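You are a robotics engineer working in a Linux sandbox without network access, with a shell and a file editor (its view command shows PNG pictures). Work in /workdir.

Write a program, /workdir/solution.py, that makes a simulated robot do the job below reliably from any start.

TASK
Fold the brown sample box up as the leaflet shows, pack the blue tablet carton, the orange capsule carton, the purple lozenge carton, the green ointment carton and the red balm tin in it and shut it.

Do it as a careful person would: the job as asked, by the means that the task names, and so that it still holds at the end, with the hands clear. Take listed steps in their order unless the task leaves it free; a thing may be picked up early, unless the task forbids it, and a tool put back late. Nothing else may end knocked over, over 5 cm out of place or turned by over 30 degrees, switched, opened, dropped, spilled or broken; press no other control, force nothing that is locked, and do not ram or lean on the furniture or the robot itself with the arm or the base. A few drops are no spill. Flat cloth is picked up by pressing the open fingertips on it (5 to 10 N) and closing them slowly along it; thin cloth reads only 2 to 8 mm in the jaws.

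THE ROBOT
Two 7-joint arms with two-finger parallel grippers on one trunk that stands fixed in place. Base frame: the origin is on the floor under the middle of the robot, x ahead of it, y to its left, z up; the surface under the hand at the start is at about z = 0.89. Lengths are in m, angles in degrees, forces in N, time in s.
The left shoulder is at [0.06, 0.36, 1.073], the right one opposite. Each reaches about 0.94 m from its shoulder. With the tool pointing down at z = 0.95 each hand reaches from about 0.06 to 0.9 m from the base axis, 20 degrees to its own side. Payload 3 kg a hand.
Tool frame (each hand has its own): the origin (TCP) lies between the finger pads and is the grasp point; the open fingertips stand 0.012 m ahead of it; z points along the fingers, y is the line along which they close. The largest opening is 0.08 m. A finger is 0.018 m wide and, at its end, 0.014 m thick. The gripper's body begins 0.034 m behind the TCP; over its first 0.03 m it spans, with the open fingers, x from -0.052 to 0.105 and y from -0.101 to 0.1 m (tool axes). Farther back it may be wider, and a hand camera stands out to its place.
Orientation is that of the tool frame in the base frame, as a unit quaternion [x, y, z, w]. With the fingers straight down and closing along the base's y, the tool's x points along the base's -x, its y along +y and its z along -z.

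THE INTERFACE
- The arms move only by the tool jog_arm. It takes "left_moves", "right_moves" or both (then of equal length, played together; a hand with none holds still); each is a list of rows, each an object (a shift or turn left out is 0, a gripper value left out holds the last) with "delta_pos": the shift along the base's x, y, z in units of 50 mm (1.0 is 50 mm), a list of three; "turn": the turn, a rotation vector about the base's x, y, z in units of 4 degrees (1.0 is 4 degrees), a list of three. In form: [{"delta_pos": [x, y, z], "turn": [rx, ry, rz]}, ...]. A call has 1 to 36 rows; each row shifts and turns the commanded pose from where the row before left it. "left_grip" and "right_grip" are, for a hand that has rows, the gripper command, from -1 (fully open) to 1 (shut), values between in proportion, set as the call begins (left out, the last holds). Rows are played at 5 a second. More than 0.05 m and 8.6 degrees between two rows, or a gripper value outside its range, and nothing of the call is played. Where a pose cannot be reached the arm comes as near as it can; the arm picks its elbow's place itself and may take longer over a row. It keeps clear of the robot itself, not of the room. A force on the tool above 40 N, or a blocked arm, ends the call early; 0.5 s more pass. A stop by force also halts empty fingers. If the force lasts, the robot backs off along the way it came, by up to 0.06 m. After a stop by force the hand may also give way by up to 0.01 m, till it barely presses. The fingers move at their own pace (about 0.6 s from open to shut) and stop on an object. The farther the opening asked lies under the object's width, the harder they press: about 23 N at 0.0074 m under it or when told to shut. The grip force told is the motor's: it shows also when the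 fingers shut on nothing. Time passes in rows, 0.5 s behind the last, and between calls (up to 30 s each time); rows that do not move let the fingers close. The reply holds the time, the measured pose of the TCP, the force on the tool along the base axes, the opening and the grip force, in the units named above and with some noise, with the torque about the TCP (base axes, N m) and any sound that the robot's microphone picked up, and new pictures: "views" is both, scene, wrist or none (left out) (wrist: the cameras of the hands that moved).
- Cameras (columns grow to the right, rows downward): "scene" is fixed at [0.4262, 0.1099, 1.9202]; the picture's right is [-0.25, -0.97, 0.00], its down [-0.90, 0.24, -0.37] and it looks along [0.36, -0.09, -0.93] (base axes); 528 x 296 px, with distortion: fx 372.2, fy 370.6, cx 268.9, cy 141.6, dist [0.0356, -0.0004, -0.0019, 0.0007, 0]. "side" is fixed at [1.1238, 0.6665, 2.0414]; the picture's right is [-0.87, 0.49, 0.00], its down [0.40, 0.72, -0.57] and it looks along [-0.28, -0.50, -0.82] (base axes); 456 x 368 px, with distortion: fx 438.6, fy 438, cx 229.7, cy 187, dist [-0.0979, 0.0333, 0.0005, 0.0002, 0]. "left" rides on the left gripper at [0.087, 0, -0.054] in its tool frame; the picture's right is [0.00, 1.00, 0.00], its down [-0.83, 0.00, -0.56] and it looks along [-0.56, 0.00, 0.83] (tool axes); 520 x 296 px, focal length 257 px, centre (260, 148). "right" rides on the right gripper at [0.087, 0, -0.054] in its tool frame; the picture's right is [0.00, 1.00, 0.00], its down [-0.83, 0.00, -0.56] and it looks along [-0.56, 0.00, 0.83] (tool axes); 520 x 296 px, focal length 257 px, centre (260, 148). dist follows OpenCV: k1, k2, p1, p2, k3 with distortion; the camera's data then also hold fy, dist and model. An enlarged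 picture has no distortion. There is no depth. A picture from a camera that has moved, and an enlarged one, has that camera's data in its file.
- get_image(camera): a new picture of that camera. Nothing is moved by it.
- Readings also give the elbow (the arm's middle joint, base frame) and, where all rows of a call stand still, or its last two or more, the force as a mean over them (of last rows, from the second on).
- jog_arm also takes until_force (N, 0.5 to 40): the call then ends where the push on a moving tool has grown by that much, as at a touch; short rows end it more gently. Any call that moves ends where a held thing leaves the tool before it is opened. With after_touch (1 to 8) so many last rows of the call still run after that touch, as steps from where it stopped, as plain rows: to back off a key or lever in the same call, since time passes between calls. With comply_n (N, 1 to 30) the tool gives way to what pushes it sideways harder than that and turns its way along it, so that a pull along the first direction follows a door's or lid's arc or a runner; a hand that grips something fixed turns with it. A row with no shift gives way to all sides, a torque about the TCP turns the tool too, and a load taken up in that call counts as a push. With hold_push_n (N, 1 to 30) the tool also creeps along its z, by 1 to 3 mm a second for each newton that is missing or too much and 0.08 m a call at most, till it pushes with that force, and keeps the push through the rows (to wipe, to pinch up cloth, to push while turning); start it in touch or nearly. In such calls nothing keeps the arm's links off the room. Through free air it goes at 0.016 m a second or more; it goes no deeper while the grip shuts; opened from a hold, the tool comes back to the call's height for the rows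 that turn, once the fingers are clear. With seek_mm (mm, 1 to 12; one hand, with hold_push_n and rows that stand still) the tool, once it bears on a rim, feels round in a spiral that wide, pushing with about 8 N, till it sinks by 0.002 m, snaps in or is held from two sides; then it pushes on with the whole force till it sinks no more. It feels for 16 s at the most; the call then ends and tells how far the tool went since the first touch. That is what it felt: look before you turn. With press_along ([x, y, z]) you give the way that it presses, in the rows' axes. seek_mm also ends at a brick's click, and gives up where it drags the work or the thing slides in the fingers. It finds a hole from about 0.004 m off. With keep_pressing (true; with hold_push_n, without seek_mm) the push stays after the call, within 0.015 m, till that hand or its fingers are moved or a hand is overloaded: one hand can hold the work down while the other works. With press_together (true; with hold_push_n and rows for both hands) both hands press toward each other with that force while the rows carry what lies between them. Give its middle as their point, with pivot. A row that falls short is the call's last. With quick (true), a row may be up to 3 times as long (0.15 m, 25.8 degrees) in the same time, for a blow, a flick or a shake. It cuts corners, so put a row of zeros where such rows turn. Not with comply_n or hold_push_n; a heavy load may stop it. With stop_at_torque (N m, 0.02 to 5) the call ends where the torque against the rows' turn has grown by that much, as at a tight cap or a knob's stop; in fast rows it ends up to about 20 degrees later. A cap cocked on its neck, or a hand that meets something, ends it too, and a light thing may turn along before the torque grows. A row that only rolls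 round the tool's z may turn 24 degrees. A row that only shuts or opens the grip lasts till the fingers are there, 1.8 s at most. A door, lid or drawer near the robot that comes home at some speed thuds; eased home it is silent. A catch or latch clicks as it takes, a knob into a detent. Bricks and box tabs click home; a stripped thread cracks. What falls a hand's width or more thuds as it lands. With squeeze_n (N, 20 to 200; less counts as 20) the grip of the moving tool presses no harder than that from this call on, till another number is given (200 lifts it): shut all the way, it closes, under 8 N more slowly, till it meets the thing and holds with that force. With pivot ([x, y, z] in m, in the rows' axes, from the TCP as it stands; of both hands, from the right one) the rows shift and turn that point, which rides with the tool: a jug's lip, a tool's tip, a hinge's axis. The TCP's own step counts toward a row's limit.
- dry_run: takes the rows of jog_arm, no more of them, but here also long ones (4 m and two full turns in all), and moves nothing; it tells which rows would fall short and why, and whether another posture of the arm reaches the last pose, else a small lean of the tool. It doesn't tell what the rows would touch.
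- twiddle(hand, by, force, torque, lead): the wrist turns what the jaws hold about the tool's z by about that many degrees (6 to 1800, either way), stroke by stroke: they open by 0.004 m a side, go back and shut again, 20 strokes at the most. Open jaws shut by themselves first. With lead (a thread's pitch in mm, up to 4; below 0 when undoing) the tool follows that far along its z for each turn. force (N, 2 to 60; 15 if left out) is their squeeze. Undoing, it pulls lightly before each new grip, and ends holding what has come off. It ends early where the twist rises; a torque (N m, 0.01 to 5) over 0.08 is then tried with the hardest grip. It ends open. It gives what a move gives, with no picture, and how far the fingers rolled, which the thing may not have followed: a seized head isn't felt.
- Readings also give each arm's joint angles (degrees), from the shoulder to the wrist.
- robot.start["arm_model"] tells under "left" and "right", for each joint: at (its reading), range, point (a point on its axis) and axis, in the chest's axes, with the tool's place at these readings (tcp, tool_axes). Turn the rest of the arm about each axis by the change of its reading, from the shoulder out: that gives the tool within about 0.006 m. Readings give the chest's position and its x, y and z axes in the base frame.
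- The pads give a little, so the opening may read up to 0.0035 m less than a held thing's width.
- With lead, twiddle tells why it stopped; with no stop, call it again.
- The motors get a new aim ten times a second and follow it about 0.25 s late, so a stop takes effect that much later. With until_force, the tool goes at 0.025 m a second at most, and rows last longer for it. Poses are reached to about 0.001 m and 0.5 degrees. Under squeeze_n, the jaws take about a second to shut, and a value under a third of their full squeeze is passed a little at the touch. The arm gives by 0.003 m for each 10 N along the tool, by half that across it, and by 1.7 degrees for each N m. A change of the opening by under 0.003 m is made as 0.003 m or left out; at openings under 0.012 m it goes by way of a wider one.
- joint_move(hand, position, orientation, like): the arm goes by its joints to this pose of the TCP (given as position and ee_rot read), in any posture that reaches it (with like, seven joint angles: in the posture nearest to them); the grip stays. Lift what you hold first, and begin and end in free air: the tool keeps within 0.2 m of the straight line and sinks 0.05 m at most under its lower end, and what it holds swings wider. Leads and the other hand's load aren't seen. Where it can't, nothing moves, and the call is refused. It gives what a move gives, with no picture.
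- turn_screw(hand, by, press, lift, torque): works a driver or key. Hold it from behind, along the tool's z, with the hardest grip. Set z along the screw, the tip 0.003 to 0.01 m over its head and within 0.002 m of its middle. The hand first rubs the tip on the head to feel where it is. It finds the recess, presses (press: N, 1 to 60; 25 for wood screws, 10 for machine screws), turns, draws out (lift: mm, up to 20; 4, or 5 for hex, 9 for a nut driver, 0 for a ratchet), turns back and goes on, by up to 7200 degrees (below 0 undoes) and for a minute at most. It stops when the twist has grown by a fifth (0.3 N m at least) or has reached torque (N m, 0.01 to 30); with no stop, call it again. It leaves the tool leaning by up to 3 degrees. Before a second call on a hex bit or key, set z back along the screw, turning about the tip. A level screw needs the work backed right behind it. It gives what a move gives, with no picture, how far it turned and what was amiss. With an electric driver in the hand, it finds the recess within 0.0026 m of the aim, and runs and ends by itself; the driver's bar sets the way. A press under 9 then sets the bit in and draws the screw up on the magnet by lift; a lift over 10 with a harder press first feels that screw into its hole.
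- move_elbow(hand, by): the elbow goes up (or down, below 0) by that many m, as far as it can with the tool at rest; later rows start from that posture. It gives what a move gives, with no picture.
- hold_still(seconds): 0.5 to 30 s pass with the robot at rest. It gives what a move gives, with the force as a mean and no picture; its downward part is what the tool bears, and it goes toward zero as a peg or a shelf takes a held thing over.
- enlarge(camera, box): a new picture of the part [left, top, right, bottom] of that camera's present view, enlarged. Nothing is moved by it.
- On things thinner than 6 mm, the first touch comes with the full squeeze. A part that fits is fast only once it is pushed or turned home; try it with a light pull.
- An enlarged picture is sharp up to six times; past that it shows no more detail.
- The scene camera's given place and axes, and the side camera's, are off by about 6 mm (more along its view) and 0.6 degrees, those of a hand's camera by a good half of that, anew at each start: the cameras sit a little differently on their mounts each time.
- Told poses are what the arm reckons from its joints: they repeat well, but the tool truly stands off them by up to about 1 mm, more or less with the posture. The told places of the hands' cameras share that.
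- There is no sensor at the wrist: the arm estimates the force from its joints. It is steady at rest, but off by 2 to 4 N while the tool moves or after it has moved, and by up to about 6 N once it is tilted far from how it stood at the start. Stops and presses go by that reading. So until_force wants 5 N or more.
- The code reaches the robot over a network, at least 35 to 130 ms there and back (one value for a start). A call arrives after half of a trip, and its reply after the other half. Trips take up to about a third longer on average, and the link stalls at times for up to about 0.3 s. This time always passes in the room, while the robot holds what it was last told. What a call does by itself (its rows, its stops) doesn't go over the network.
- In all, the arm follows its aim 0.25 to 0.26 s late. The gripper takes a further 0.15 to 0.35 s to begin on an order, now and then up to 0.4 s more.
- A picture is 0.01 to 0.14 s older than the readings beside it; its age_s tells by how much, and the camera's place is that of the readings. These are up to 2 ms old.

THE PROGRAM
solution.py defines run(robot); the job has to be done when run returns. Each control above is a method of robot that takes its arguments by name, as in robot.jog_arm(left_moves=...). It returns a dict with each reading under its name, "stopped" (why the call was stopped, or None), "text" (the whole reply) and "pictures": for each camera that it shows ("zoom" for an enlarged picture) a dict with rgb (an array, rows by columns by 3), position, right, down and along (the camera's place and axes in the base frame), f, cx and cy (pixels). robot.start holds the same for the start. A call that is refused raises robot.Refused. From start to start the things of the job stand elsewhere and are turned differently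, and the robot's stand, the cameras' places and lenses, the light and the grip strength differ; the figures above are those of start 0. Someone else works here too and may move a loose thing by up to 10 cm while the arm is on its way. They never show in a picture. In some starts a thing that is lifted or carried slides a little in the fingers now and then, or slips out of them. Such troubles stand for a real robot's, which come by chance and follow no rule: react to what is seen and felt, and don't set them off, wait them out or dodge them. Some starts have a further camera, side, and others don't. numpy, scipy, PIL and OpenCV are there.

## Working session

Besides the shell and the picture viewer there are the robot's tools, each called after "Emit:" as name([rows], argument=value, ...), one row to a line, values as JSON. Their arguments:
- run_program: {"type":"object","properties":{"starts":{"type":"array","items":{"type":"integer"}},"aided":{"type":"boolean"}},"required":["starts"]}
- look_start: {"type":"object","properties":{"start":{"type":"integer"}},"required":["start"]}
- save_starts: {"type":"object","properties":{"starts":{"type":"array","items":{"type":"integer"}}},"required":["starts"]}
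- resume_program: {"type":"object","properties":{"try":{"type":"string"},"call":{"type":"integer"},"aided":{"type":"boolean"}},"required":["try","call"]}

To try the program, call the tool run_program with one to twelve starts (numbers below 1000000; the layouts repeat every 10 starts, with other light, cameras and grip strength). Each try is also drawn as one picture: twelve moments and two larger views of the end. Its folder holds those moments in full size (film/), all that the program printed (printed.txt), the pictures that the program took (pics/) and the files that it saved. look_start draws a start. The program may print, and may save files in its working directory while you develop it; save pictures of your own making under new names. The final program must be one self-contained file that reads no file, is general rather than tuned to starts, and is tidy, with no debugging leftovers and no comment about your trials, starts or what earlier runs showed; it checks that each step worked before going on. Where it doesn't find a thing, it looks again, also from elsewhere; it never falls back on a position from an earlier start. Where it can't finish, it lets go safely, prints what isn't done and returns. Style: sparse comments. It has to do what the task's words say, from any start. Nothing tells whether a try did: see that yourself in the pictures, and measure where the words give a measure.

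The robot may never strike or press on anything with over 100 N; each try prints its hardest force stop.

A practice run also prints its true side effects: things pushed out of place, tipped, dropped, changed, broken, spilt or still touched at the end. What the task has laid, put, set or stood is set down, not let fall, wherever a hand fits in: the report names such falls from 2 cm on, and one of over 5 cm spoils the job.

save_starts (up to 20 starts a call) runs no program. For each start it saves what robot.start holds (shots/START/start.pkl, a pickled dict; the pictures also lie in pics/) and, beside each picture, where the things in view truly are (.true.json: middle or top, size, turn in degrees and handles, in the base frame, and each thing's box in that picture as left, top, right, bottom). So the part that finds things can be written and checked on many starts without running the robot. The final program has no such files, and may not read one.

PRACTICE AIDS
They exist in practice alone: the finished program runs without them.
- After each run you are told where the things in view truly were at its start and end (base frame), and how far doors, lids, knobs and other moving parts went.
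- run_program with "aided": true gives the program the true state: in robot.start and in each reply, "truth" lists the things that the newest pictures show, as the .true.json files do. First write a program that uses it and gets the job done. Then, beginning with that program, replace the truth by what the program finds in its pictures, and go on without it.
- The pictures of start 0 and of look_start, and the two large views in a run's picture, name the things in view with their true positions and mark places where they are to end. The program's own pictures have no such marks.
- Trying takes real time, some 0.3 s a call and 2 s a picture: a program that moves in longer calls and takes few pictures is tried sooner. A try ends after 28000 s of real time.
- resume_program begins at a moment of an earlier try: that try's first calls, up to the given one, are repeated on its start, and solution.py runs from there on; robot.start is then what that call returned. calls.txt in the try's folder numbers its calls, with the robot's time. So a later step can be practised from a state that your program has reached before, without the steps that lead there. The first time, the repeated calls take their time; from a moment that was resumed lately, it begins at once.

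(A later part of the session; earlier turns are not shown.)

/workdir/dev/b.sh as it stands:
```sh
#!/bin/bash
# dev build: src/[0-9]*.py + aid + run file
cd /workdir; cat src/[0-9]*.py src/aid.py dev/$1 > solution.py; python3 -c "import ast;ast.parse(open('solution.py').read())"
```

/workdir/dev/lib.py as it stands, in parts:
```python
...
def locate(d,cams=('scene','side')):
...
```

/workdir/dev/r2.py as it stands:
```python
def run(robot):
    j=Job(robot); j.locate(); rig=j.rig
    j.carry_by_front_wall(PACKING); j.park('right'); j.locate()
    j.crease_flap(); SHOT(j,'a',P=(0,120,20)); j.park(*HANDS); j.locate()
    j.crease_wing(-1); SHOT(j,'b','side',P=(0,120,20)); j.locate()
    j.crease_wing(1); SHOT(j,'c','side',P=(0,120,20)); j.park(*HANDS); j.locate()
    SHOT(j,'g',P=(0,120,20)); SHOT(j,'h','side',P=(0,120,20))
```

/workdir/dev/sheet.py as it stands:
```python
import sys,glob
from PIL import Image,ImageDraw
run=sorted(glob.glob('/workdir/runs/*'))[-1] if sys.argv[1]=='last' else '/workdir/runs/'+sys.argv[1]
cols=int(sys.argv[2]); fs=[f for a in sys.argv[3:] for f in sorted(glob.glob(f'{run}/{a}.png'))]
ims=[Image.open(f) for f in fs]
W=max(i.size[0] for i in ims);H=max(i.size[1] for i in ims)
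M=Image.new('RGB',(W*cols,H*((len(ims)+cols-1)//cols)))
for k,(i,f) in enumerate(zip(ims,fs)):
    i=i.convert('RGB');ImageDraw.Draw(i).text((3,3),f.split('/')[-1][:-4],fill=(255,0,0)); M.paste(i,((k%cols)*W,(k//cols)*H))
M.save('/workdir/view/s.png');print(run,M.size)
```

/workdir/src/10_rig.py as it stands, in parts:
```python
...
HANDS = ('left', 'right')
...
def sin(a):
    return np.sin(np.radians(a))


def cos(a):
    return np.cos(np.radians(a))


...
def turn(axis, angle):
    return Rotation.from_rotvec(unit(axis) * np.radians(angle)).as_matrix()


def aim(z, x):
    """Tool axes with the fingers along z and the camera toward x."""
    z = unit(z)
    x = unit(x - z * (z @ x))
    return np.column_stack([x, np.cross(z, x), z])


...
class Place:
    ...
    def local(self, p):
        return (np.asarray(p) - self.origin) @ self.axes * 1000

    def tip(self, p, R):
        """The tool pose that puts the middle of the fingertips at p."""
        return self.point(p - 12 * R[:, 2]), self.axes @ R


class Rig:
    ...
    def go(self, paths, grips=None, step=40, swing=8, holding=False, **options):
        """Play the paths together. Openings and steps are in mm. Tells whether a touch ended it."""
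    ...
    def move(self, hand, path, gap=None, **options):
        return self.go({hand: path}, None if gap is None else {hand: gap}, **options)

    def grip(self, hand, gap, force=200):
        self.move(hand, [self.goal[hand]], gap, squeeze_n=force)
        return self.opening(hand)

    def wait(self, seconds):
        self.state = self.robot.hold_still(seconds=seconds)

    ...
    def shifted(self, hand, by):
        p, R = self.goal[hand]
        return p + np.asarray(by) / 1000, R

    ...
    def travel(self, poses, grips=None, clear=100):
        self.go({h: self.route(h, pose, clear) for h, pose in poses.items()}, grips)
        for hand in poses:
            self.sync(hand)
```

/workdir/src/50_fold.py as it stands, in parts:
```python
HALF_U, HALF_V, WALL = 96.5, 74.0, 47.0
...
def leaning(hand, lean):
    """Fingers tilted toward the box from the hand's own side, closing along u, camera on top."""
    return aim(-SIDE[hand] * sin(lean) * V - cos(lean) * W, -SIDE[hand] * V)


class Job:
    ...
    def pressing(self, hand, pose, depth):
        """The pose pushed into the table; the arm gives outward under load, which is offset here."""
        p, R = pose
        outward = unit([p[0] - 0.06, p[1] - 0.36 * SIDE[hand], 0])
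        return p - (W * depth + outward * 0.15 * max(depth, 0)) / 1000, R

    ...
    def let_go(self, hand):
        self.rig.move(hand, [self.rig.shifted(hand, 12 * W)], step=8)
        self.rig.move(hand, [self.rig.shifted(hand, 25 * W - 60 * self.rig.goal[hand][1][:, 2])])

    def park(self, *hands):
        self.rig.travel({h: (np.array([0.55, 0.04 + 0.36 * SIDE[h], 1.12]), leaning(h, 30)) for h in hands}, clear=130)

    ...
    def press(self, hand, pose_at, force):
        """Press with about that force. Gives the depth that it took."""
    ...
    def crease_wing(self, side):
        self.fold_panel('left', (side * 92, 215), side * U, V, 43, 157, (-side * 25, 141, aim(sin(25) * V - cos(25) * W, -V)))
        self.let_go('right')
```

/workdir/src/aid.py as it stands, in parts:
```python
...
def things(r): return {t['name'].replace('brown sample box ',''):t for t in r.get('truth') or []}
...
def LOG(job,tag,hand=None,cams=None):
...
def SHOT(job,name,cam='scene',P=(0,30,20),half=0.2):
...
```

View /workdir/view/s.png

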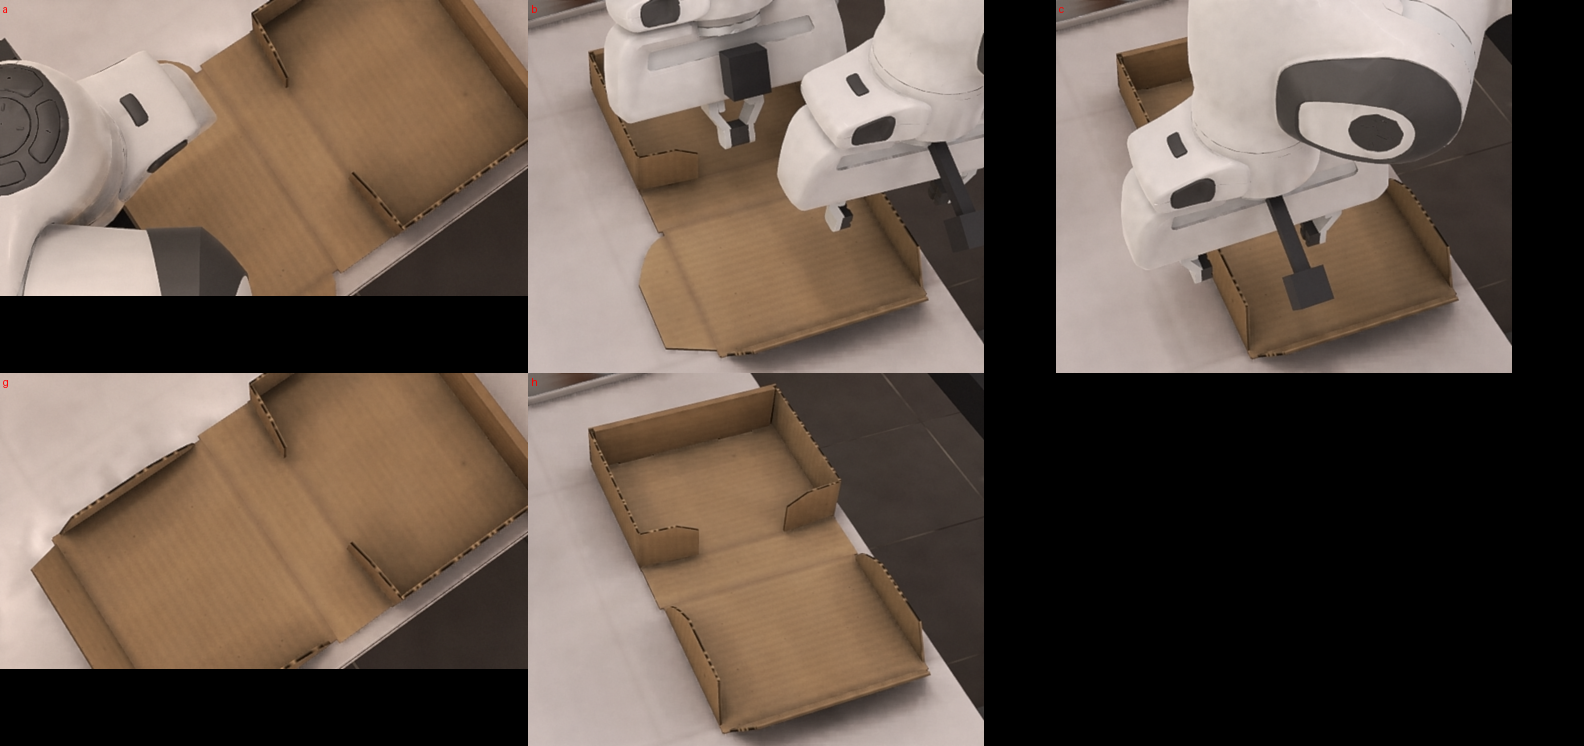

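```bash
cd /workdir && python3 - <<'E'
s=open('src/50_fold.py').read()
s=s.replace("side * U, V, 43, 157","side * U, V, 40, 157")
s+='''
    def behind_lid(self, angle, s):
        """The left fingertips against the outside of the lid, s from its hinge, with the lid at that angle."""
        back = min(angle * 0.92, 90)
        along, out = cos(angle) * V + sin(angle) * W, sin(angle) * V - cos(angle) * W
        hinge = HALF_V * V + 1.5 * W + WALL * (cos(back) * V + sin(back) * W)
        R = leaning('left', 50)
        if angle < 40:
            return self.box.tip(hinge + 138 * along + 1.5 * out - 9 * R[:, 0] + (138 - s) * R[:, 2], R)
        return self.box.tip(hinge + s * along + out * (1.5 + 9 * abs(out @ R[:, 0])), R)

    def raise_lid(self):
        """Tip the box to get a finger under the lid, and push the back wall up against the sides."""
        rig, box = self.rig, self.box

        def holding(pitch, depth=0):
            R = turn(U, pitch)
            return self.pressing('right', box.tip(R @ np.array([0, 5, 25]) - 75.5 * V, R @ aim(-W, -U)), depth)

        def low(v):
            return box.tip(np.array([0, v, 10]), leaning('left', 50))

        rig.travel({'right': holding(0), 'left': low(305)}, {'right': 36, 'left': 0}, clear=80)
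        rig.grip('right', 0)
        rig.move('right', [holding(a) for a in (2, 4, 6)])
        LOG(self, 'pitched', 'left', ['left', 'scene'])
        rig.move('left', [low(254)], step=10)
        LOG(self, 'under', 'left', ['left', 'scene'])
        rig.go({'right': [holding(a) for a in (4, 2, 0)], 'left': [self.behind_lid(a, 132) for a in (9, 11, 13)]})
        rig.move('right', [holding(0, 6)], step=3)
        LOG(self, 'down', 'left', ['left', 'scene'])
        rig.move('left', [self.behind_lid(a, np.interp(a, (13, 45), (132, 115))) for a in range(16, 101, 3)])
        LOG(self, 'up', 'left', ['left', 'right', 'scene'])
        SHOT(self, 'l1', 'side', P=(0, 60, 60))
        rig.wait(5)
        rig.move('left', [self.behind_lid(a, 115) for a in range(96, 39, -4)])
        rig.move('left', [rig.shifted('left', 70 * V)])
        rig.move('right', [holding(0)], step=3)
        rig.grip('right', 30)
        rig.move('right', [rig.shifted('right', 60 * W)], step=20)

    def shut_lid(self):
        rig, box = self.rig, self.box

        def ahead(v, w, lean):
            """The right fingertips in front of the box, with their leading edge at v, w."""
            R = aim(sin(lean) * V - cos(lean) * W, -V)
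            return box.tip(np.array([0, v, w]) + 9 * R[:, 0], R)

        def pinning(depth):
            return self.pressing('right', ahead(-70.5 + 18 * cos(45), 50 + 18 * sin(45), 45), depth)

        def flap(angle, bend, r=26):
            p = np.array([HALF_V, WALL + 1.5]) + 138 * np.array([cos(angle), sin(angle)])
            a = angle + bend
            return p + r * np.array([cos(a), sin(a)]) + 1.5 * np.array([sin(a), -cos(a)])

        start = self.behind_lid(40, 115)
        rig.travel({'right': pinning(-25), 'left': (start[0] + box.axes @ V * 0.07, start[1])},
                   {'right': 0, 'left': 0}, clear=130)
        self.press('right', pinning, 15)
        LOG(self, 'pin', 'right', ['left', 'right', 'scene'])
        rig.move('left', [start])
        rig.move('left', [self.behind_lid(a, np.interp(a, (85, 150), (115, 70))) for a in range(43, 125, 3)])
        LOG(self, '124', 'left', ['left', 'right', 'scene'])
        SHOT(self, 's1', 'side', P=(0, 0, 60), half=0.15)
        rig.move('right', [pinning(-10)], step=6)
        rig.move('right', [ahead(-125, 75, 40)])
        for lo, hi in ((124, 142), (142, 160)):
            rig.move('left', [self.behind_lid(a, np.interp(a, (85, 150), (115, 70))) for a in range(lo + 2, hi + 1, 2)])
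            LOG(self, str(hi), 'left', ['left', 'right', 'scene'])
        SHOT(self, 's2', 'side', P=(0, 0, 60), half=0.15)
        rig.move('right', [ahead(-105, 80, 25), ahead(*flap(160, 45), 25)], step=10)
        rig.move('right', [ahead(*flap(160, b), 25) for b in range(50, 106, 5)])
        LOG(self, 'flap', 'right', ['left', 'right', 'scene'])
        SHOT(self, 's3', 'side', P=(0, 0, 60), half=0.15)
        angles = (161, 162, 163, 164, 165)
        rig.go({'left': [self.behind_lid(a, 70) for a in angles], 'right': [ahead(*flap(a, 105), 25) for a in angles]})
        LOG(self, 'in', 'right', ['left', 'right', 'scene'])
        SHOT(self, 's4', 'side', P=(0, 0, 60), half=0.15)
        rig.move('left', [self.behind_lid(a, 70) for a in (167, 169)])
        LOG(self, 'in2', 'right', ['left', 'right', 'scene'])
        rig.move('right', [ahead(-80, 66, 25), ahead(-130, 80, 25)], step=8)
        LOG(self, 'away', 'left', ['left', 'right', 'scene'])
        rig.move('left', [self.behind_lid(a, 70) for a in range(170, 185, 2)])
        LOG(self, 'shut', 'left', ['left', 'right', 'scene'])
        SHOT(self, 's5', 'side', P=(0, 0, 60), half=0.15)
        rig.wait(10)
        self.let_go('left')
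        LOG(self, 'free', 'left', ['left', 'right', 'scene'])
'''
open('src/50_fold.py','w').write(s)
open('dev/r2.py','w').write('''def run(robot):
    j=Job(robot); j.locate(); rig=j.rig
    j.raise_lid(); j.park(*HANDS); j.locate(); SHOT(j,'a','side',P=(0,60,60))
    j.shut_lid(); j.park(*HANDS); rig.wait(10); j.locate()
    SHOT(j,'g',P=(0,0,20),half=0.15); SHOT(j,'h','side',P=(0,0,20),half=0.15)
''')
E
dev/b.sh r2.py
```

```text
(no output)
```

Emit:
resume_program(try="028_start4", call=307, aided=true)

```text
start 4: the program ran to its end; ended at 602 s after 104 calls; force stops 0; side effects: none; picture: runs/029_start4/film.png
truly, at the start (base frame, m): brown sample box middle [0.714, -0.027, 0.891], turned 11.0 degrees; blue tablet carton middle [0.614, -0.345, 0.903], turned -86.0 degrees; brown sample box inside top [0.714, -0.025, 0.893], turned 11.0 degrees; orange capsule carton middle [0.689, -0.34, 0.903], turned -86.0 degrees; purple lozenge carton middle [0.937, 0.291, 0.903], turned -156.0 degrees; green ointment carton middle [0.971, 0.213, 0.904], turned -156.0 degrees; red balm tin middle [0.764, -0.335, 0.903], turned -86.0 degrees; brown sample box left lid wing middle [0.57, 0.143, 0.891], turned to 0.0 degrees (shut 90.0, open 0.0); steel sample tray middle [0.689, -0.34, 0.896], turned -86.0 degrees; brown sample box left back ear middle [0.578, 0.047, 0.891], turned to 0.0 degrees (shut 90.0, open 0.0); brown sample box left front ear middle [0.614, -0.147, 0.891], turned to -0.0 degrees (shut 90.0, open 0.0); brown sample box lid middle [0.679, 0.16, 0.891], turned to -0.0 degrees (shut 90.0, open 0.0); brown sample box lid flap middle [0.662, 0.247, 0.891], turned to 0.0 degrees (shut 90.0, open 0.0); brown sample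 box inner wall middle [0.742, -0.175, 0.891], turned to -0.0 degrees (shut 90.0, open 0.0); brown sample box wall top middle [0.737, -0.149, 0.891], turned to -0.0 degrees (shut 90.0, open 0.0); brown sample box back wall middle [0.696, 0.07, 0.891], turned to -0.0 degrees (shut 90.0, open 0.0)
truly, at the end (base frame, m): brown sample box middle [0.621, -0.214, 0.891], turned 3.0 degrees; blue tablet carton middle [0.616, -0.359, 0.903], turned -87.0 degrees; brown sample box inside top [0.621, -0.212, 0.893], turned 3.0 degrees; orange capsule carton middle [0.691, -0.355, 0.903], turned -86.0 degrees; purple lozenge carton middle [0.937, 0.291, 0.903], turned -156.0 degrees; green ointment carton middle [0.971, 0.213, 0.904], turned -156.0 degrees; red balm tin middle [0.765, -0.35, 0.903], turned -86.0 degrees; brown sample box wall top middle [0.625, -0.285, 0.939], turned to 80.8 degrees (shut 90.0, open 0.0); brown sample box left front ear middle [0.557, -0.289, 0.916], turned to 89.6 degrees (shut 90.0, open 0.0); brown sample box inner wall middle [0.625, -0.281, 0.916], turned to 98.2 degrees (shut 90.0, open 0.0); brown sample box front wall middle [0.625, -0.288, 0.915], turned to 89.5 degrees (shut 90.0, open 0.0); brown sample box left side middle [0.524, -0.22, 0.915], turned to 88.8 degrees (shut 90.0, open 0.0); brown sample box right front ear middle [0.693, -0.281, 0.916], turned to 89.6 degrees (shut 90.0, open 0.0); brown sample box left lid wing middle [0.522, -0.089, 0.996], turned to 94.1 degrees (shut 90.0, open 0.0); brown sample box left back ear middle [0.546, -0.145, 0.916], turned to 85.3 degrees (shut 90.0, open 0.0); steel sample tray middle [0.691, -0.356, 0.896], turned -87.0 degrees
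truly, parts that move: brown sample box left lid wing turns from 90 (shut) to 0 (open) degrees: 0 at the start, 0 to 157.8 on the way, 94.1 at the end; brown sample box left back ear turns from 90 (shut) to 0 (open) degrees: 0 at the start, 0 to 86.1 on the way, 85.3 at the end; brown sample box left front ear turns from 90 (shut) to 0 (open) degrees: -0 at the start, -0 to 89.6 on the way, 89.6 at the end; brown sample box lid turns from 90 (shut) to 0 (open) degrees: -0 at the start, -0.1 to 32.9 on the way, 13.1 at the end; brown sample box lid flap turns from 90 (shut) to 0 (open) degrees: 0 at the start, 0 to 103.2 on the way, 60.7 at the end; brown sample box inner wall turns from 90 (shut) to 0 (open) degrees: -0 at the start, -0 to 103 on the way, 98.2 at the end; brown sample box wall top turns from 90 (shut) to 0 (open) degrees: -0 at the start, -0 to 80.8 on the way, 80.8 at the end; brown sample box back wall turns from 90 (shut) to 0 (open) degrees: -0 at the start, -0.3 to 90.5 on the way, 44.1 at the end
0 6] F[ 0 -3 10] o9.2 g45 | Ns=88.8 Fs=88.8 front=90.1 top=79.8 inner=100.6 lid=6.2 flap=53.2 Nw=94.2 Fw=94.7 heard: click, click
  up t=510 | L [  0  61 162] e[0 1 0] F[-1  2  1] o0.0 g33 | R [  0 -70  25] e[1 0 6] F[-2 -2 15] o9.2 g45 | Ns=88.8 Fs=88.8 front=90.3 top=80.1 inner=100.4 lid=17.8 flap=53.0 Nw=94.2 Fw=94.7 
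BOX [ 0.6206 -0.0823] -0.3 tilt 0 Ns=88.8 Fs=88.8 front=89.5 top=80.0 inner=99.0 lid=6.5 flap=53.0 Nw=94.2
  pin t=540 | R [  0 -65  57] e[ 1  0 10] F[-1  0 21] o0.0 g33 | L [  0 276  96] e[0 0 0] F[-1  0  0] o0.0 g34 | Ns=88.8 Fs=88.8 NFe=89.6 front=89.5 top=80.1 inner=98.9 lid=6.5 flap=53.0 Nw=94.2 
  124 t=547 | L [  1  27 124] e[1 1 1] F[-2  1  2] o0.0 g34 | R [  0 -65  57] e[1 0 9] F[ 0  0 21] o0.0 g33 | NFe=89.6 front=89.5 top=80.8 inner=98.2 back=90.5 lid=32.8 flap=53.0 Nw=94.2 Fw=94.7 
  142 t=552 | L [ 1 17 98] e[1 0 0] F[0 1 1] o0.0 g33 | R [   0 -132   69] e[0 0 0] F[ 1 -1  2] o0.0 g34 | Fs=88.8 FFe=89.6 front=89.5 top=80.8 inner=98.2 back=56.1 lid=14.4 flap=53.0 Nw=94.2 Fw=94.6 
  160 t=555 | L [ 2 11 79] e[2 1 1] F[0 2 4] o0.0 g33 | R [   0 -132   69] e[0 0 0] F[ 1 -1  2] o0.0 g33 | FFe=89.6 FBe=86.1 front=89.5 top=80.8 inner=98.2 back=51.7 lid=14.6 flap=77.5 Nw=94.2 Fw=94.6 
  flap t=560 | R [  0 -68  66] e[0 0 0] F[ 0 -1  2] o0.0 g34 | L [ 1 11 79] e[1 1 1] F[0 2 3] o0.0 g34 | Fs=88.8 NBe=86.1 FBe=86.1 top=80.8 back=51.5 lid=14.8 flap=78.3 Nw=94.2 Fw=94.6 
  in t=563 | R [  0 -69  54] e[0 0 0] F[1 0 2] o0.0 g34 | L [ 1  9 74] e[1 1 1] F[0 0 3] o0.0 g33 | Ns=88.8 Fs=88.8 NBe=85.9 FBe=85.9 top=80.8 back=50.1 lid=15.6 flap=85.1 Nw=94.2 Fw=94.6 
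  in2 t=564 | R [  0 -69  55] e[0 0 0] F[1 0 2] o0.0 g34 | L [ 1  8 70] e[1 1 1] F[-1  2  5] o0.0 g33 | Ns=88.8 Fs=88.8 NBe=85.8 FBe=85.8 top=80.8 back=49.0 lid=16.5 flap=91.0 Nw=94.1 Fw=94.6 
  away t=567 | L [ 1  8 69] e[1 1 0] F[0 2 5] o0.0 g34 | R [   0 -138   77] e[0 0 0] F[1 0 1] o0.0 g33 | Ns=88.8 FBe=85.8 front=89.5 top=80.8 inner=98.2 back=48.8 lid=16.8 flap=91.3 Nw=94.1 Fw=94.6 
  shut t=570 | L [ 2  6 56] e[2 2 3] F[-1  4  9] o0.0 g34 | R [   0 -138   77] e[0 1 0] F[0 0 1] o0.0 g33 | NBe=84.8 FBe=85.4 front=89.5 top=80.8 inner=98.2 back=36.9 lid=28.8 flap=102.9 Nw=94.1 Fw=94.6 
  free t=584 | L [  1  50 129] e[1 0 1] F[ 0  0 -1] o0.0 g34 | R [   0 -139   76] e[0 0 0] F[ 1 -1  2] o0.0 g34 | Ns=88.8 Fs=88.7 NFe=89.6 front=89.5 top=80.8 inner=98.2 lid=13.1 flap=60.7 Fw=94.6 
BOX [ 0.6206 -0.214 ] 3.5 tilt 0 Ns=88.8 Fs=88.7 NFe=89.6 NBe=85.3 front=89.5 top=80.8 inner=98.2 Nw=94.1
```

```bash
cd /workdir && head -12 runs/029_start4/printed.txt | cut -c1-250; python3 dev/sheet.py last 4 l1 a s1 s2 s3 s5 g h; grep -n jog runs/029_start4/calls.txt | sed -n '/^3[0-9][0-9]/p' | head -30
```

```text
BOX [ 0.6203 -0.083 ] -0.0 tilt 0 Ns=88.7 Fs=88.7 NFe=89.6 NBe=84.4 front=89.5 top=78.7 inner=100.2 flap=53.3 Nw=94.2
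  pitched t=499 | L [  1 305  10] e[0 0 0] F[ 0 -2  0] o0.0 g33 | R [  0 -73  26] e[0 0 0] F[1 0 1] o9.1 g46 | Ns=88.7 Fs=88.7 front=89.6 top=79.5 inner=100.9 flap=53.3 Nw=94.2 Fw=94.7 
  under t=501 | L [  0 254  10] e[0 0 0] F[0 1 1] o0.0 g34 | R [  0 -73  26] e[0 0 0] F[0 0 1] o9.1 g45 | Ns=88.7 Fs=88.7 front=89.6 top=79.5 inner=101.0 flap=53.3 Nw=94.2 Fw=94.7 
   ! jog_arm heard: click, click
  down t=504 | L [  0 256  30] e[0 0 0] F[-1  2 -2] o0.0 g33 | R [  0 -71  25] e[1 0 6] F[ 0 -3 10] o9.2 g45 | Ns=88.8 Fs=88.8 front=90.1 top=79.8 inner=100.6 lid=6.2 flap=53.2 Nw=94.2 Fw=94.7 heard: click, click
  up t=510 | L [  0  61 162] e[0 1 0] F[-1  2  1] o0.0 g33 | R [  0 -70  25] e[1 0 6] F[-2 -2 15] o9.2 g45 | Ns=88.8 Fs=88.8 front=90.3 top=80.1 inner=100.4 lid=17.8 flap=53.0 Nw=94.2 Fw=94.7 
BOX [ 0.6206 -0.0823] -0.3 tilt 0 Ns=88.8 Fs=88.8 front=89.5 top=80.0 inner=99.0 lid=6.5 flap=53.0 Nw=94.2
  pin t=540 | R [  0 -65  57] e[ 1  0 10] F[-1  0 21] o0.0 g33 | L [  0 276  96] e[0 0 0] F[-1  0  0] o0.0 g34 | Ns=88.8 Fs=88.8 NFe=89.6 front=89.5 top=80.1 inner=98.9 lid=6.5 flap=53.0 Nw=94.2 
  124 t=547 | L [  1  27 124] e[1 1 1] F[-2  1  2] o0.0 g34 | R [  0 -65  57] e[1 0 9] F[ 0  0 21] o0.0 g33 | NFe=89.6 front=89.5 top=80.8 inner=98.2 back=90.5 lid=32.8 flap=53.0 Nw=94.2 Fw=94.7 
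  142 t=552 | L [ 1 17 98] e[1 0 0] F[0 1 1] o0.0 g33 | R [   0 -132   69] e[0 0 0] F[ 1 -1  2] o0.0 g34 | Fs=88.8 FFe=89.6 front=89.5 top=80.8 inner=98.2 back=56.1 lid=14.4 flap=53.0 Nw=94.2 Fw=94.6 
  160 t=555 | L [ 2 11 79] e[2 1 1] F[0 2 4] o0.0 g33 | R [   0 -132   69] e[0 0 0] F[ 1 -1  2] o0.0 g33 | FFe=89.6 FBe=86.1 front=89.5 top=80.8 inner=98.2 back=51.7 lid=14.6 flap=77.5 Nw=94.2 Fw=94.6 
  flap t=560 | R [  0 -68  66] e[0 0 0] F[ 0 -1  2] o0.0 g34 | L [ 1 11 79] e[1 1 1] F[0 2 3] o0.0 g34 | Fs=88.8 NBe=86.1 FBe=86.1 top=80.8 back=51.5 lid=14.8 flap=78.3 Nw=94.2 Fw=94.6 
/workdir/runs/029_start4 (2112, 746)
301:301 478.4 s jog_arm
303:303 479.5 s jog_arm
304:304 480.7 s jog_arm
307:307 487.8 s jog_arm
312:312 496.4 s jog_arm
313:313 497.8 s jog_arm
314:314 499.0 s jog_arm
317:317 501.0 s jog_arm
320:320 502.4 s jog_arm
321:321 503.6 s jog_arm
324:324 510.2 s jog_arm
331:331 520.0 s jog_arm
332:332 521.0 s jog_arm
333:333 522.2 s jog_arm
334:334 523.4 s jog_arm
335:335 524.8 s jog_arm
336:336 529.0 s jog_arm
343:343 536.5 s jog_arm
344:344 537.4 s jog_arm
345:345 538.7 s jog_arm
346:346 539.5 s jog_arm
350:350 540.8 s jog_arm
351:351 547.0 s jog_arm
357:357 549.0 s jog_arm
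358:358 550.0 s jog_arm
359:359 552.4 s jog_arm
363:363 555.1 s jog_arm
369:369 557.5 s jog_arm
370:370 560.5 s jog_arm
376:376 562.8 s jog_arm
```

View /workdir/view/s.png

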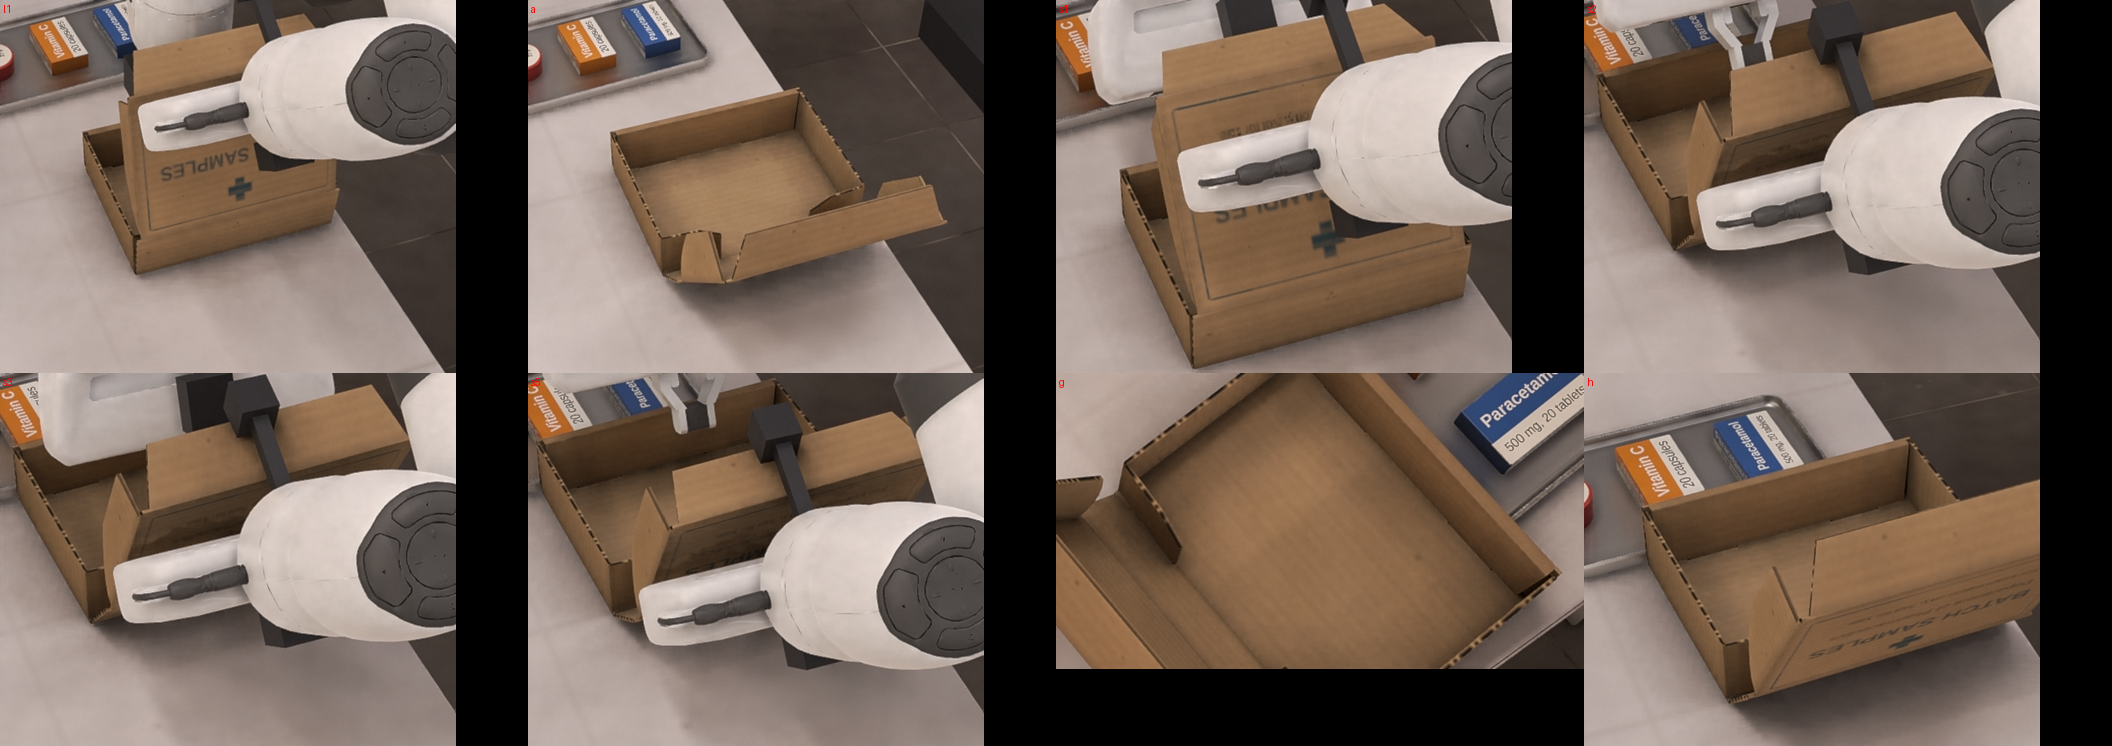

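```bash
cd /workdir && python3 - <<'E'
s=open('src/50_fold.py').read()
i=s.index('    def shut_lid')
s=s[:i]+'''    def shut_lid(self):
        rig, box = self.rig, self.box

        def ahead(v, w, lean):
            """The right fingertips in front of the box, with their leading edge at v, w."""
            R = leaning('right', lean)
            return box.tip(np.array([0, v, w]) - 9 * R[:, 0], R)

        def pinning(depth):
            return self.pressing('right', ahead(-70.5 + 18 * cos(62), 50 + 18 * sin(62), 62), depth)

        def flap(angle, bend, r=24):
            p = np.array([HALF_V, WALL + 1.5]) + 138 * np.array([cos(angle), sin(angle)])
            a = angle + bend
            return p + r * np.array([cos(a), sin(a)]) + 1.5 * np.array([sin(a), -cos(a)])

        def closing(angle):
            return self.behind_lid(angle, np.interp(angle, (85, 150), (115, 70)))

        start = closing(40)
        rig.travel({'right': pinning(-25), 'left': (start[0] + box.axes @ V * 0.07, start[1])},
                   {'right': 0, 'left': 0}, clear=130)
        self.press('right', pinning, 15)
        LOG(self, 'pin', 'right', ['left', 'right', 'scene'])
        rig.move('left', [start])
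        rig.move('left', [closing(a) for a in range(42, 151, 3)])
        rig.wait(5)
        LOG(self, '150', 'left', ['left', 'right', 'scene'])
        SHOT(self, 's1', 'side', P=(0, 0, 60), half=0.15)
        rig.move('right', [pinning(-6)], step=4)
        rig.move('right', [ahead(-110, 78, 62), ahead(-110, 82, 35)], step=12)
        rig.move('left', [closing(a) for a in range(152, 161, 2)])
        LOG(self, '160', 'left', ['left', 'right', 'scene'])
        SHOT(self, 's2', 'side', P=(0, 0, 60), half=0.15)
        rig.move('right', [ahead(*flap(160, b), 35) for b in range(45, 106, 5)], step=10)
        LOG(self, 'flap', 'right', ['left', 'right', 'scene'])
        SHOT(self, 's3', 'side', P=(0, 0, 60), half=0.15)
        angles = (161, 162, 163, 164)
        rig.go({'left': [closing(a) for a in angles], 'right': [ahead(*flap(a, 105), 35) for a in angles]})
        LOG(self, 'in', 'right', ['left', 'right', 'scene'])
        SHOT(self, 's4', 'side', P=(0, 0, 60), half=0.15)
        rig.move('left', [closing(a) for a in (166, 168, 170)])
        LOG(self, 'in2', 'right', ['left', 'right', 'scene'])
        rig.move('right', [ahead(-80, 68, 35), ahead(-130, 80, 35)], step=8)
        LOG(self, 'away', 'left', ['left', 'right', 'scene'])
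        rig.move('left', [closing(a) for a in range(172, 187, 2)])
        LOG(self, 'shut', 'left', ['left', 'right', 'scene'])
        SHOT(self, 's5', 'side', P=(0, 0, 60), half=0.15)
        rig.wait(10)
        self.let_go('left')
        LOG(self, 'free', 'left', ['left', 'right', 'scene'])
'''
open('src/50_fold.py','w').write(s)
open('dev/r2.py','w').write('''def run(robot):
    j=Job(robot); j.locate(); rig=j.rig
    j.shut_lid(); j.park(*HANDS); rig.wait(10); j.locate()
    SHOT(j,'g',P=(0,0,20),half=0.15); SHOT(j,'h','side',P=(0,0,20),half=0.15)
''')
E
dev/b.sh r2.py
```

```text
(no output)
```

Emit:
resume_program(try="029_start4", call=336, aided=true)

```text
start 4: the program ran to its end; ended at 601 s after 70 calls; force stops 0; side effects: none; picture: runs/030_start4/film.png
truly, at the start (base frame, m): brown sample box middle [0.714, -0.027, 0.891], turned 11.0 degrees; blue tablet carton middle [0.614, -0.345, 0.903], turned -86.0 degrees; brown sample box inside top [0.714, -0.025, 0.893], turned 11.0 degrees; orange capsule carton middle [0.689, -0.34, 0.903], turned -86.0 degrees; purple lozenge carton middle [0.937, 0.291, 0.903], turned -156.0 degrees; green ointment carton middle [0.971, 0.213, 0.904], turned -156.0 degrees; red balm tin middle [0.764, -0.335, 0.903], turned -86.0 degrees; brown sample box left lid wing middle [0.57, 0.143, 0.891], turned to 0.0 degrees (shut 90.0, open 0.0); steel sample tray middle [0.689, -0.34, 0.896], turned -86.0 degrees; brown sample box left back ear middle [0.578, 0.047, 0.891], turned to 0.0 degrees (shut 90.0, open 0.0); brown sample box left front ear middle [0.614, -0.147, 0.891], turned to -0.0 degrees (shut 90.0, open 0.0); brown sample box lid middle [0.679, 0.16, 0.891],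 turned to -0.0 degrees (shut 90.0, open 0.0); brown sample box lid flap middle [0.662, 0.247, 0.891], turned to 0.0 degrees (shut 90.0, open 0.0); brown sample box inner wall middle [0.742, -0.175, 0.891], turned to -0.0 degrees (shut 90.0, open 0.0); brown sample box wall top middle [0.737, -0.149, 0.891], turned to -0.0 degrees (shut 90.0, open 0.0); brown sample box back wall middle [0.696, 0.07, 0.891], turned to -0.0 degrees (shut 90.0, open 0.0)
truly, at the end (base frame, m): brown sample box middle [0.621, -0.07, 0.891], turned 0.0 degrees; blue tablet carton middle [0.614, -0.345, 0.903], turned -86.0 degrees; brown sample box inside top [0.621, -0.068, 0.893], turned 0.0 degrees; orange capsule carton middle [0.689, -0.34, 0.903], turned -86.0 degrees; purple lozenge carton middle [0.937, 0.291, 0.903], turned -156.0 degrees; green ointment carton middle [0.971, 0.213, 0.904], turned -156.0 degrees; red balm tin middle [0.764, -0.335, 0.903], turned -86.0 degrees; brown sample box wall top middle [0.621, -0.141, 0.939], turned to 80.3 degrees (shut 90.0, open 0.0); steel sample tray middle [0.689, -0.34, 0.896], turned -86.0 degrees; brown sample box front wall middle [0.621, -0.145, 0.915], turned to 89.5 degrees (shut 90.0, open 0.0); brown sample box inner wall middle [0.621, -0.137, 0.917], turned to 98.7 degrees (shut 90.0, open 0.0); brown sample box right front ear middle [0.689, -0.141, 0.916], turned to 89.6 degrees (shut 90.0, open 0.0); brown sample box lid flap middle [0.621, -0.012, 1.077], turned to 25.6 degrees (shut 90.0, open 0.0); brown sample box left side middle [0.524, -0.07, 0.915], turned to 89.0 degrees (shut 90.0, open 0.0); brown sample box left lid wing middle [0.53, -0.001, 0.994], turned to 94.1 degrees (shut 90.0, open 0.0); brown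 sample box right side middle [0.718, -0.07, 0.915], turned to 89.0 degrees (shut 90.0, open 0.0)
truly, parts that move: brown sample box left lid wing turns from 90 (shut) to 0 (open) degrees: 0 at the start, 0 to 94.2 on the way, 94.1 at the end; brown sample box left back ear turns from 90 (shut) to 0 (open) degrees: 0 at the start, 0 to 84.8 on the way, 84.8 at the end; brown sample box left front ear turns from 90 (shut) to 0 (open) degrees: -0 at the start, -0 to 89.6 on the way, 89.6 at the end; brown sample box lid turns from 90 (shut) to 0 (open) degrees: -0 at the start, -0.1 to 87.8 on the way, 52.5 at the end; brown sample box lid flap turns from 90 (shut) to 0 (open) degrees: 0 at the start, 0 to 65.8 on the way, 25.6 at the end; brown sample box inner wall turns from 90 (shut) to 0 (open) degrees: -0 at the start, -0 to 101 on the way, 98.7 at the end; brown sample box wall top turns from 90 (shut) to 0 (open) degrees: -0 at the start, -0 to 80.3 on the way, 80.3 at the end; brown sample box back wall turns from 90 (shut) to 0 (open) degrees: -0 at the start, -0 to 90.5 on the way, 67.3 at the end
BOX [ 0.6206 -0.0823] -0.3 tilt 0 Ns=88.8 Fs=88.8 NBe=84.8 front=89.5 top=80.0 inner=99.0 lid=6.5 flap=53.0 Nw=94.2
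  pin t=536 | R [  0 -68  58] e[ 2 -1  9] F[ 3 -7 21] o0.0 g34 | L [ -1 277  96] e[0 0 0] F[-1  0  1] o0.0 g34 | Ns=88.8 Fs=88.8 front=90.5 top=80.1 inner=98.9 lid=6.5 flap=53.0 Nw=94.2 Fw=94.7 
  150 t=552 | L [ 1 17 87] e[1 1 0] F[2 0 2] o0.0 g33 | R [  0 -68  58] e[ 2 -1  9] F[ 1 -6 21] o0.0 g33 | FBe=90.0 front=90.6 top=80.1 inner=98.9 back=90.5 lid=59.4 flap=52.9 Nw=94.2 Fw=94.6 
  160 t=558 | L [ 2 11 78] e[2 1 0] F[0 0 2] o0.0 g33 | R [   0 -117   76] e[0 0 0] F[ 1 -2  1] o0.0 g34 | Fs=88.8 FFe=89.6 FBe=90.0 front=89.5 top=80.2 inner=98.8 back=90.5 lid=69.0 flap=52.9 Nw=94.2 Fw=94.6 
  flap t=563 | R [ -1 -67  67] e[-1 -1  0] F[ 2 -3  2] o0.0 g34 | L [ 2 12 78] e[2 1 0] F[-2  1  3] o0.0 g34 | FFe=89.6 FBe=89.4 front=89.5 top=80.2 inner=98.8 back=88.2 lid=75.7 flap=65.8 Nw=94.2 Fw=94.6 
  in t=566 | R [ -1 -67  57] e[-1  1  0] F[ 1 -1  2] o0.0 g34 | L [ 1  9 74] e[1 0 0] F[0 2 2] o0.0 g34 | Ns=88.8 Fs=88.8 FFe=89.6 FBe=89.4 front=89.5 top=80.2 inner=98.8 back=88.5 lid=79.3 flap=60.8 Nw=94.2 Fw=94.6 
  in2 t=567 | R [ -1 -67  57] e[-1  1  0] F[ 1 -1  2] o0.0 g34 | L [ 1  5 68] e[ 1 -1  0] F[-1  1  3] o0.0 g33 | Ns=88.8 Fs=88.8 FFe=89.6 front=89.5 top=80.2 inner=98.8 back=89.8 lid=82.5 flap=53.8 Nw=94.2 Fw=94.6 
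  away t=570 | L [ 1  6 68] e[ 1 -1  0] F[0 1 3] o0.0 g33 | R [  -1 -136   74] e[-1  1 -1] F[ 1 -1  1] o0.0 g33 | Ns=88.8 Fs=88.8 FFe=89.6 front=89.5 top=80.2 inner=98.8 back=90.0 lid=82.1 flap=53.8 Nw=94.2 Fw=94.6 
  shut t=573 | L [ 2  3 59] e[2 0 9] F[-1  0 22] o0.0 g33 | R [  -1 -136   74] e[-1  1  0] F[1 0 1] o0.0 g34 | Ns=89.0 Fs=89.0 FFe=89.6 front=89.5 top=80.3 inner=98.7 back=90.3 lid=87.8 flap=11.3 Nw=94.2 Fw=94.6 
  free t=586 | L [  1  49 125] e[ 1 -1 -1] F[-2 -1 -1] o0.0 g34 | R [   0 -137   74] e[ 0  1 -1] F[ 1 -1  1] o0.0 g34 | FFe=89.6 FBe=87.7 front=89.5 top=80.3 inner=98.7 back=67.3 lid=58.9 flap=25.5 Nw=94.1 Fw=94.6 
BOX [ 0.6213 -0.07  ] -0.0 tilt 0 Ns=89.0 Fs=89.0 FFe=89.6 front=89.5 top=80.3 inner=98.7 flap=25.6 Nw=94.1
```

```bash
cd /workdir && python3 dev/sheet.py last 4 s1 s2 s3 s4 s5 g h
```

```text
/workdir/runs/030_start4 (2112, 746)
```

View /workdir/view/s.png

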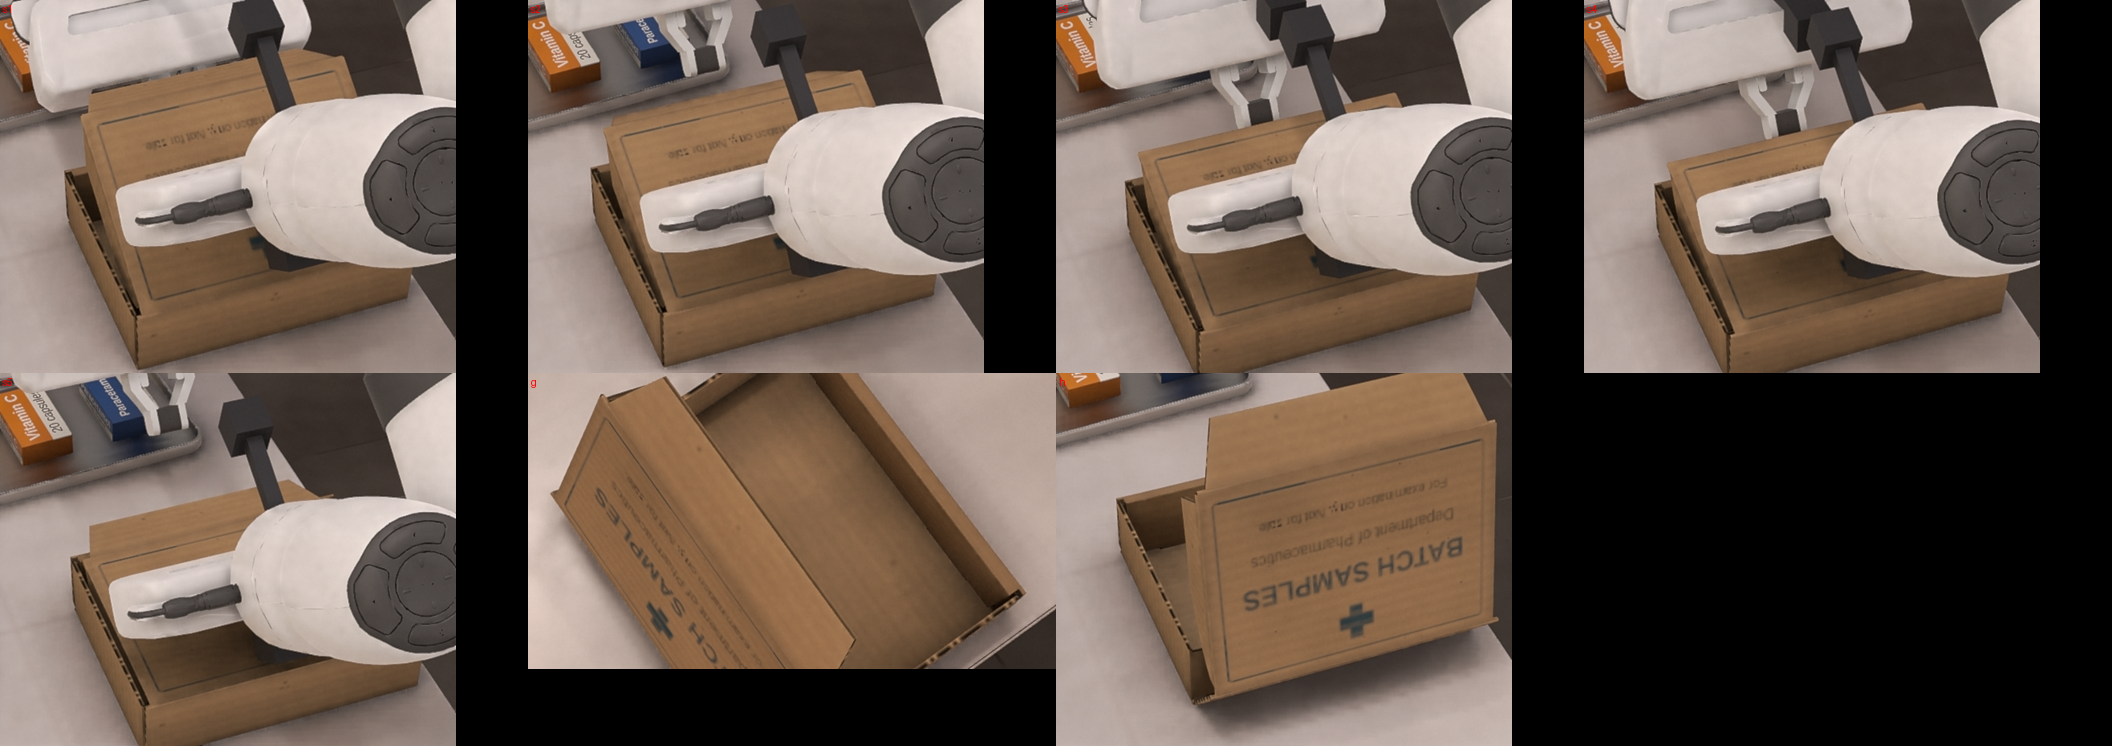

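```bash
cd /workdir && python3 - <<'E'
s=open('src/50_fold.py').read()
i=s.index("        rig.move('right', [ahead(*flap(160, b), 35) for b in range(45, 106, 5)], step=10)")
j=s.index("        rig.move('right', [ahead(-80, 68, 35)")
s=s[:i]+'''        for v in (-82, -74, -66, -59):
            rig.move('right', [ahead(v, 74 - 5 * (v + 59) / 23, 35)], step=3)
            LOG(self, 'flap', 'right', ['left', 'right', 'scene'])
            print(self.box.local(things(rig.robot.get_image(camera='right'))['brown sample box']['centre']))
        SHOT(self, 's3', 'side', P=(0, 0, 60), half=0.15)
        rig.go({'left': [closing(164.5)], 'right': [ahead(-60, 63, 35)]}, step=2)
        LOG(self, 'in', 'right', ['left', 'right', 'scene'])
        SHOT(self, 's4', 'side', P=(0, 0, 60), half=0.15)
        rig.move('left', [closing(a) for a in (166, 168, 170)])
        LOG(self, 'in2', 'right', ['left', 'right', 'scene'])
'''+s[j:]
open('src/50_fold.py','w').write(s)
E
dev/b.sh r2.py
```

```text
(no output)
```

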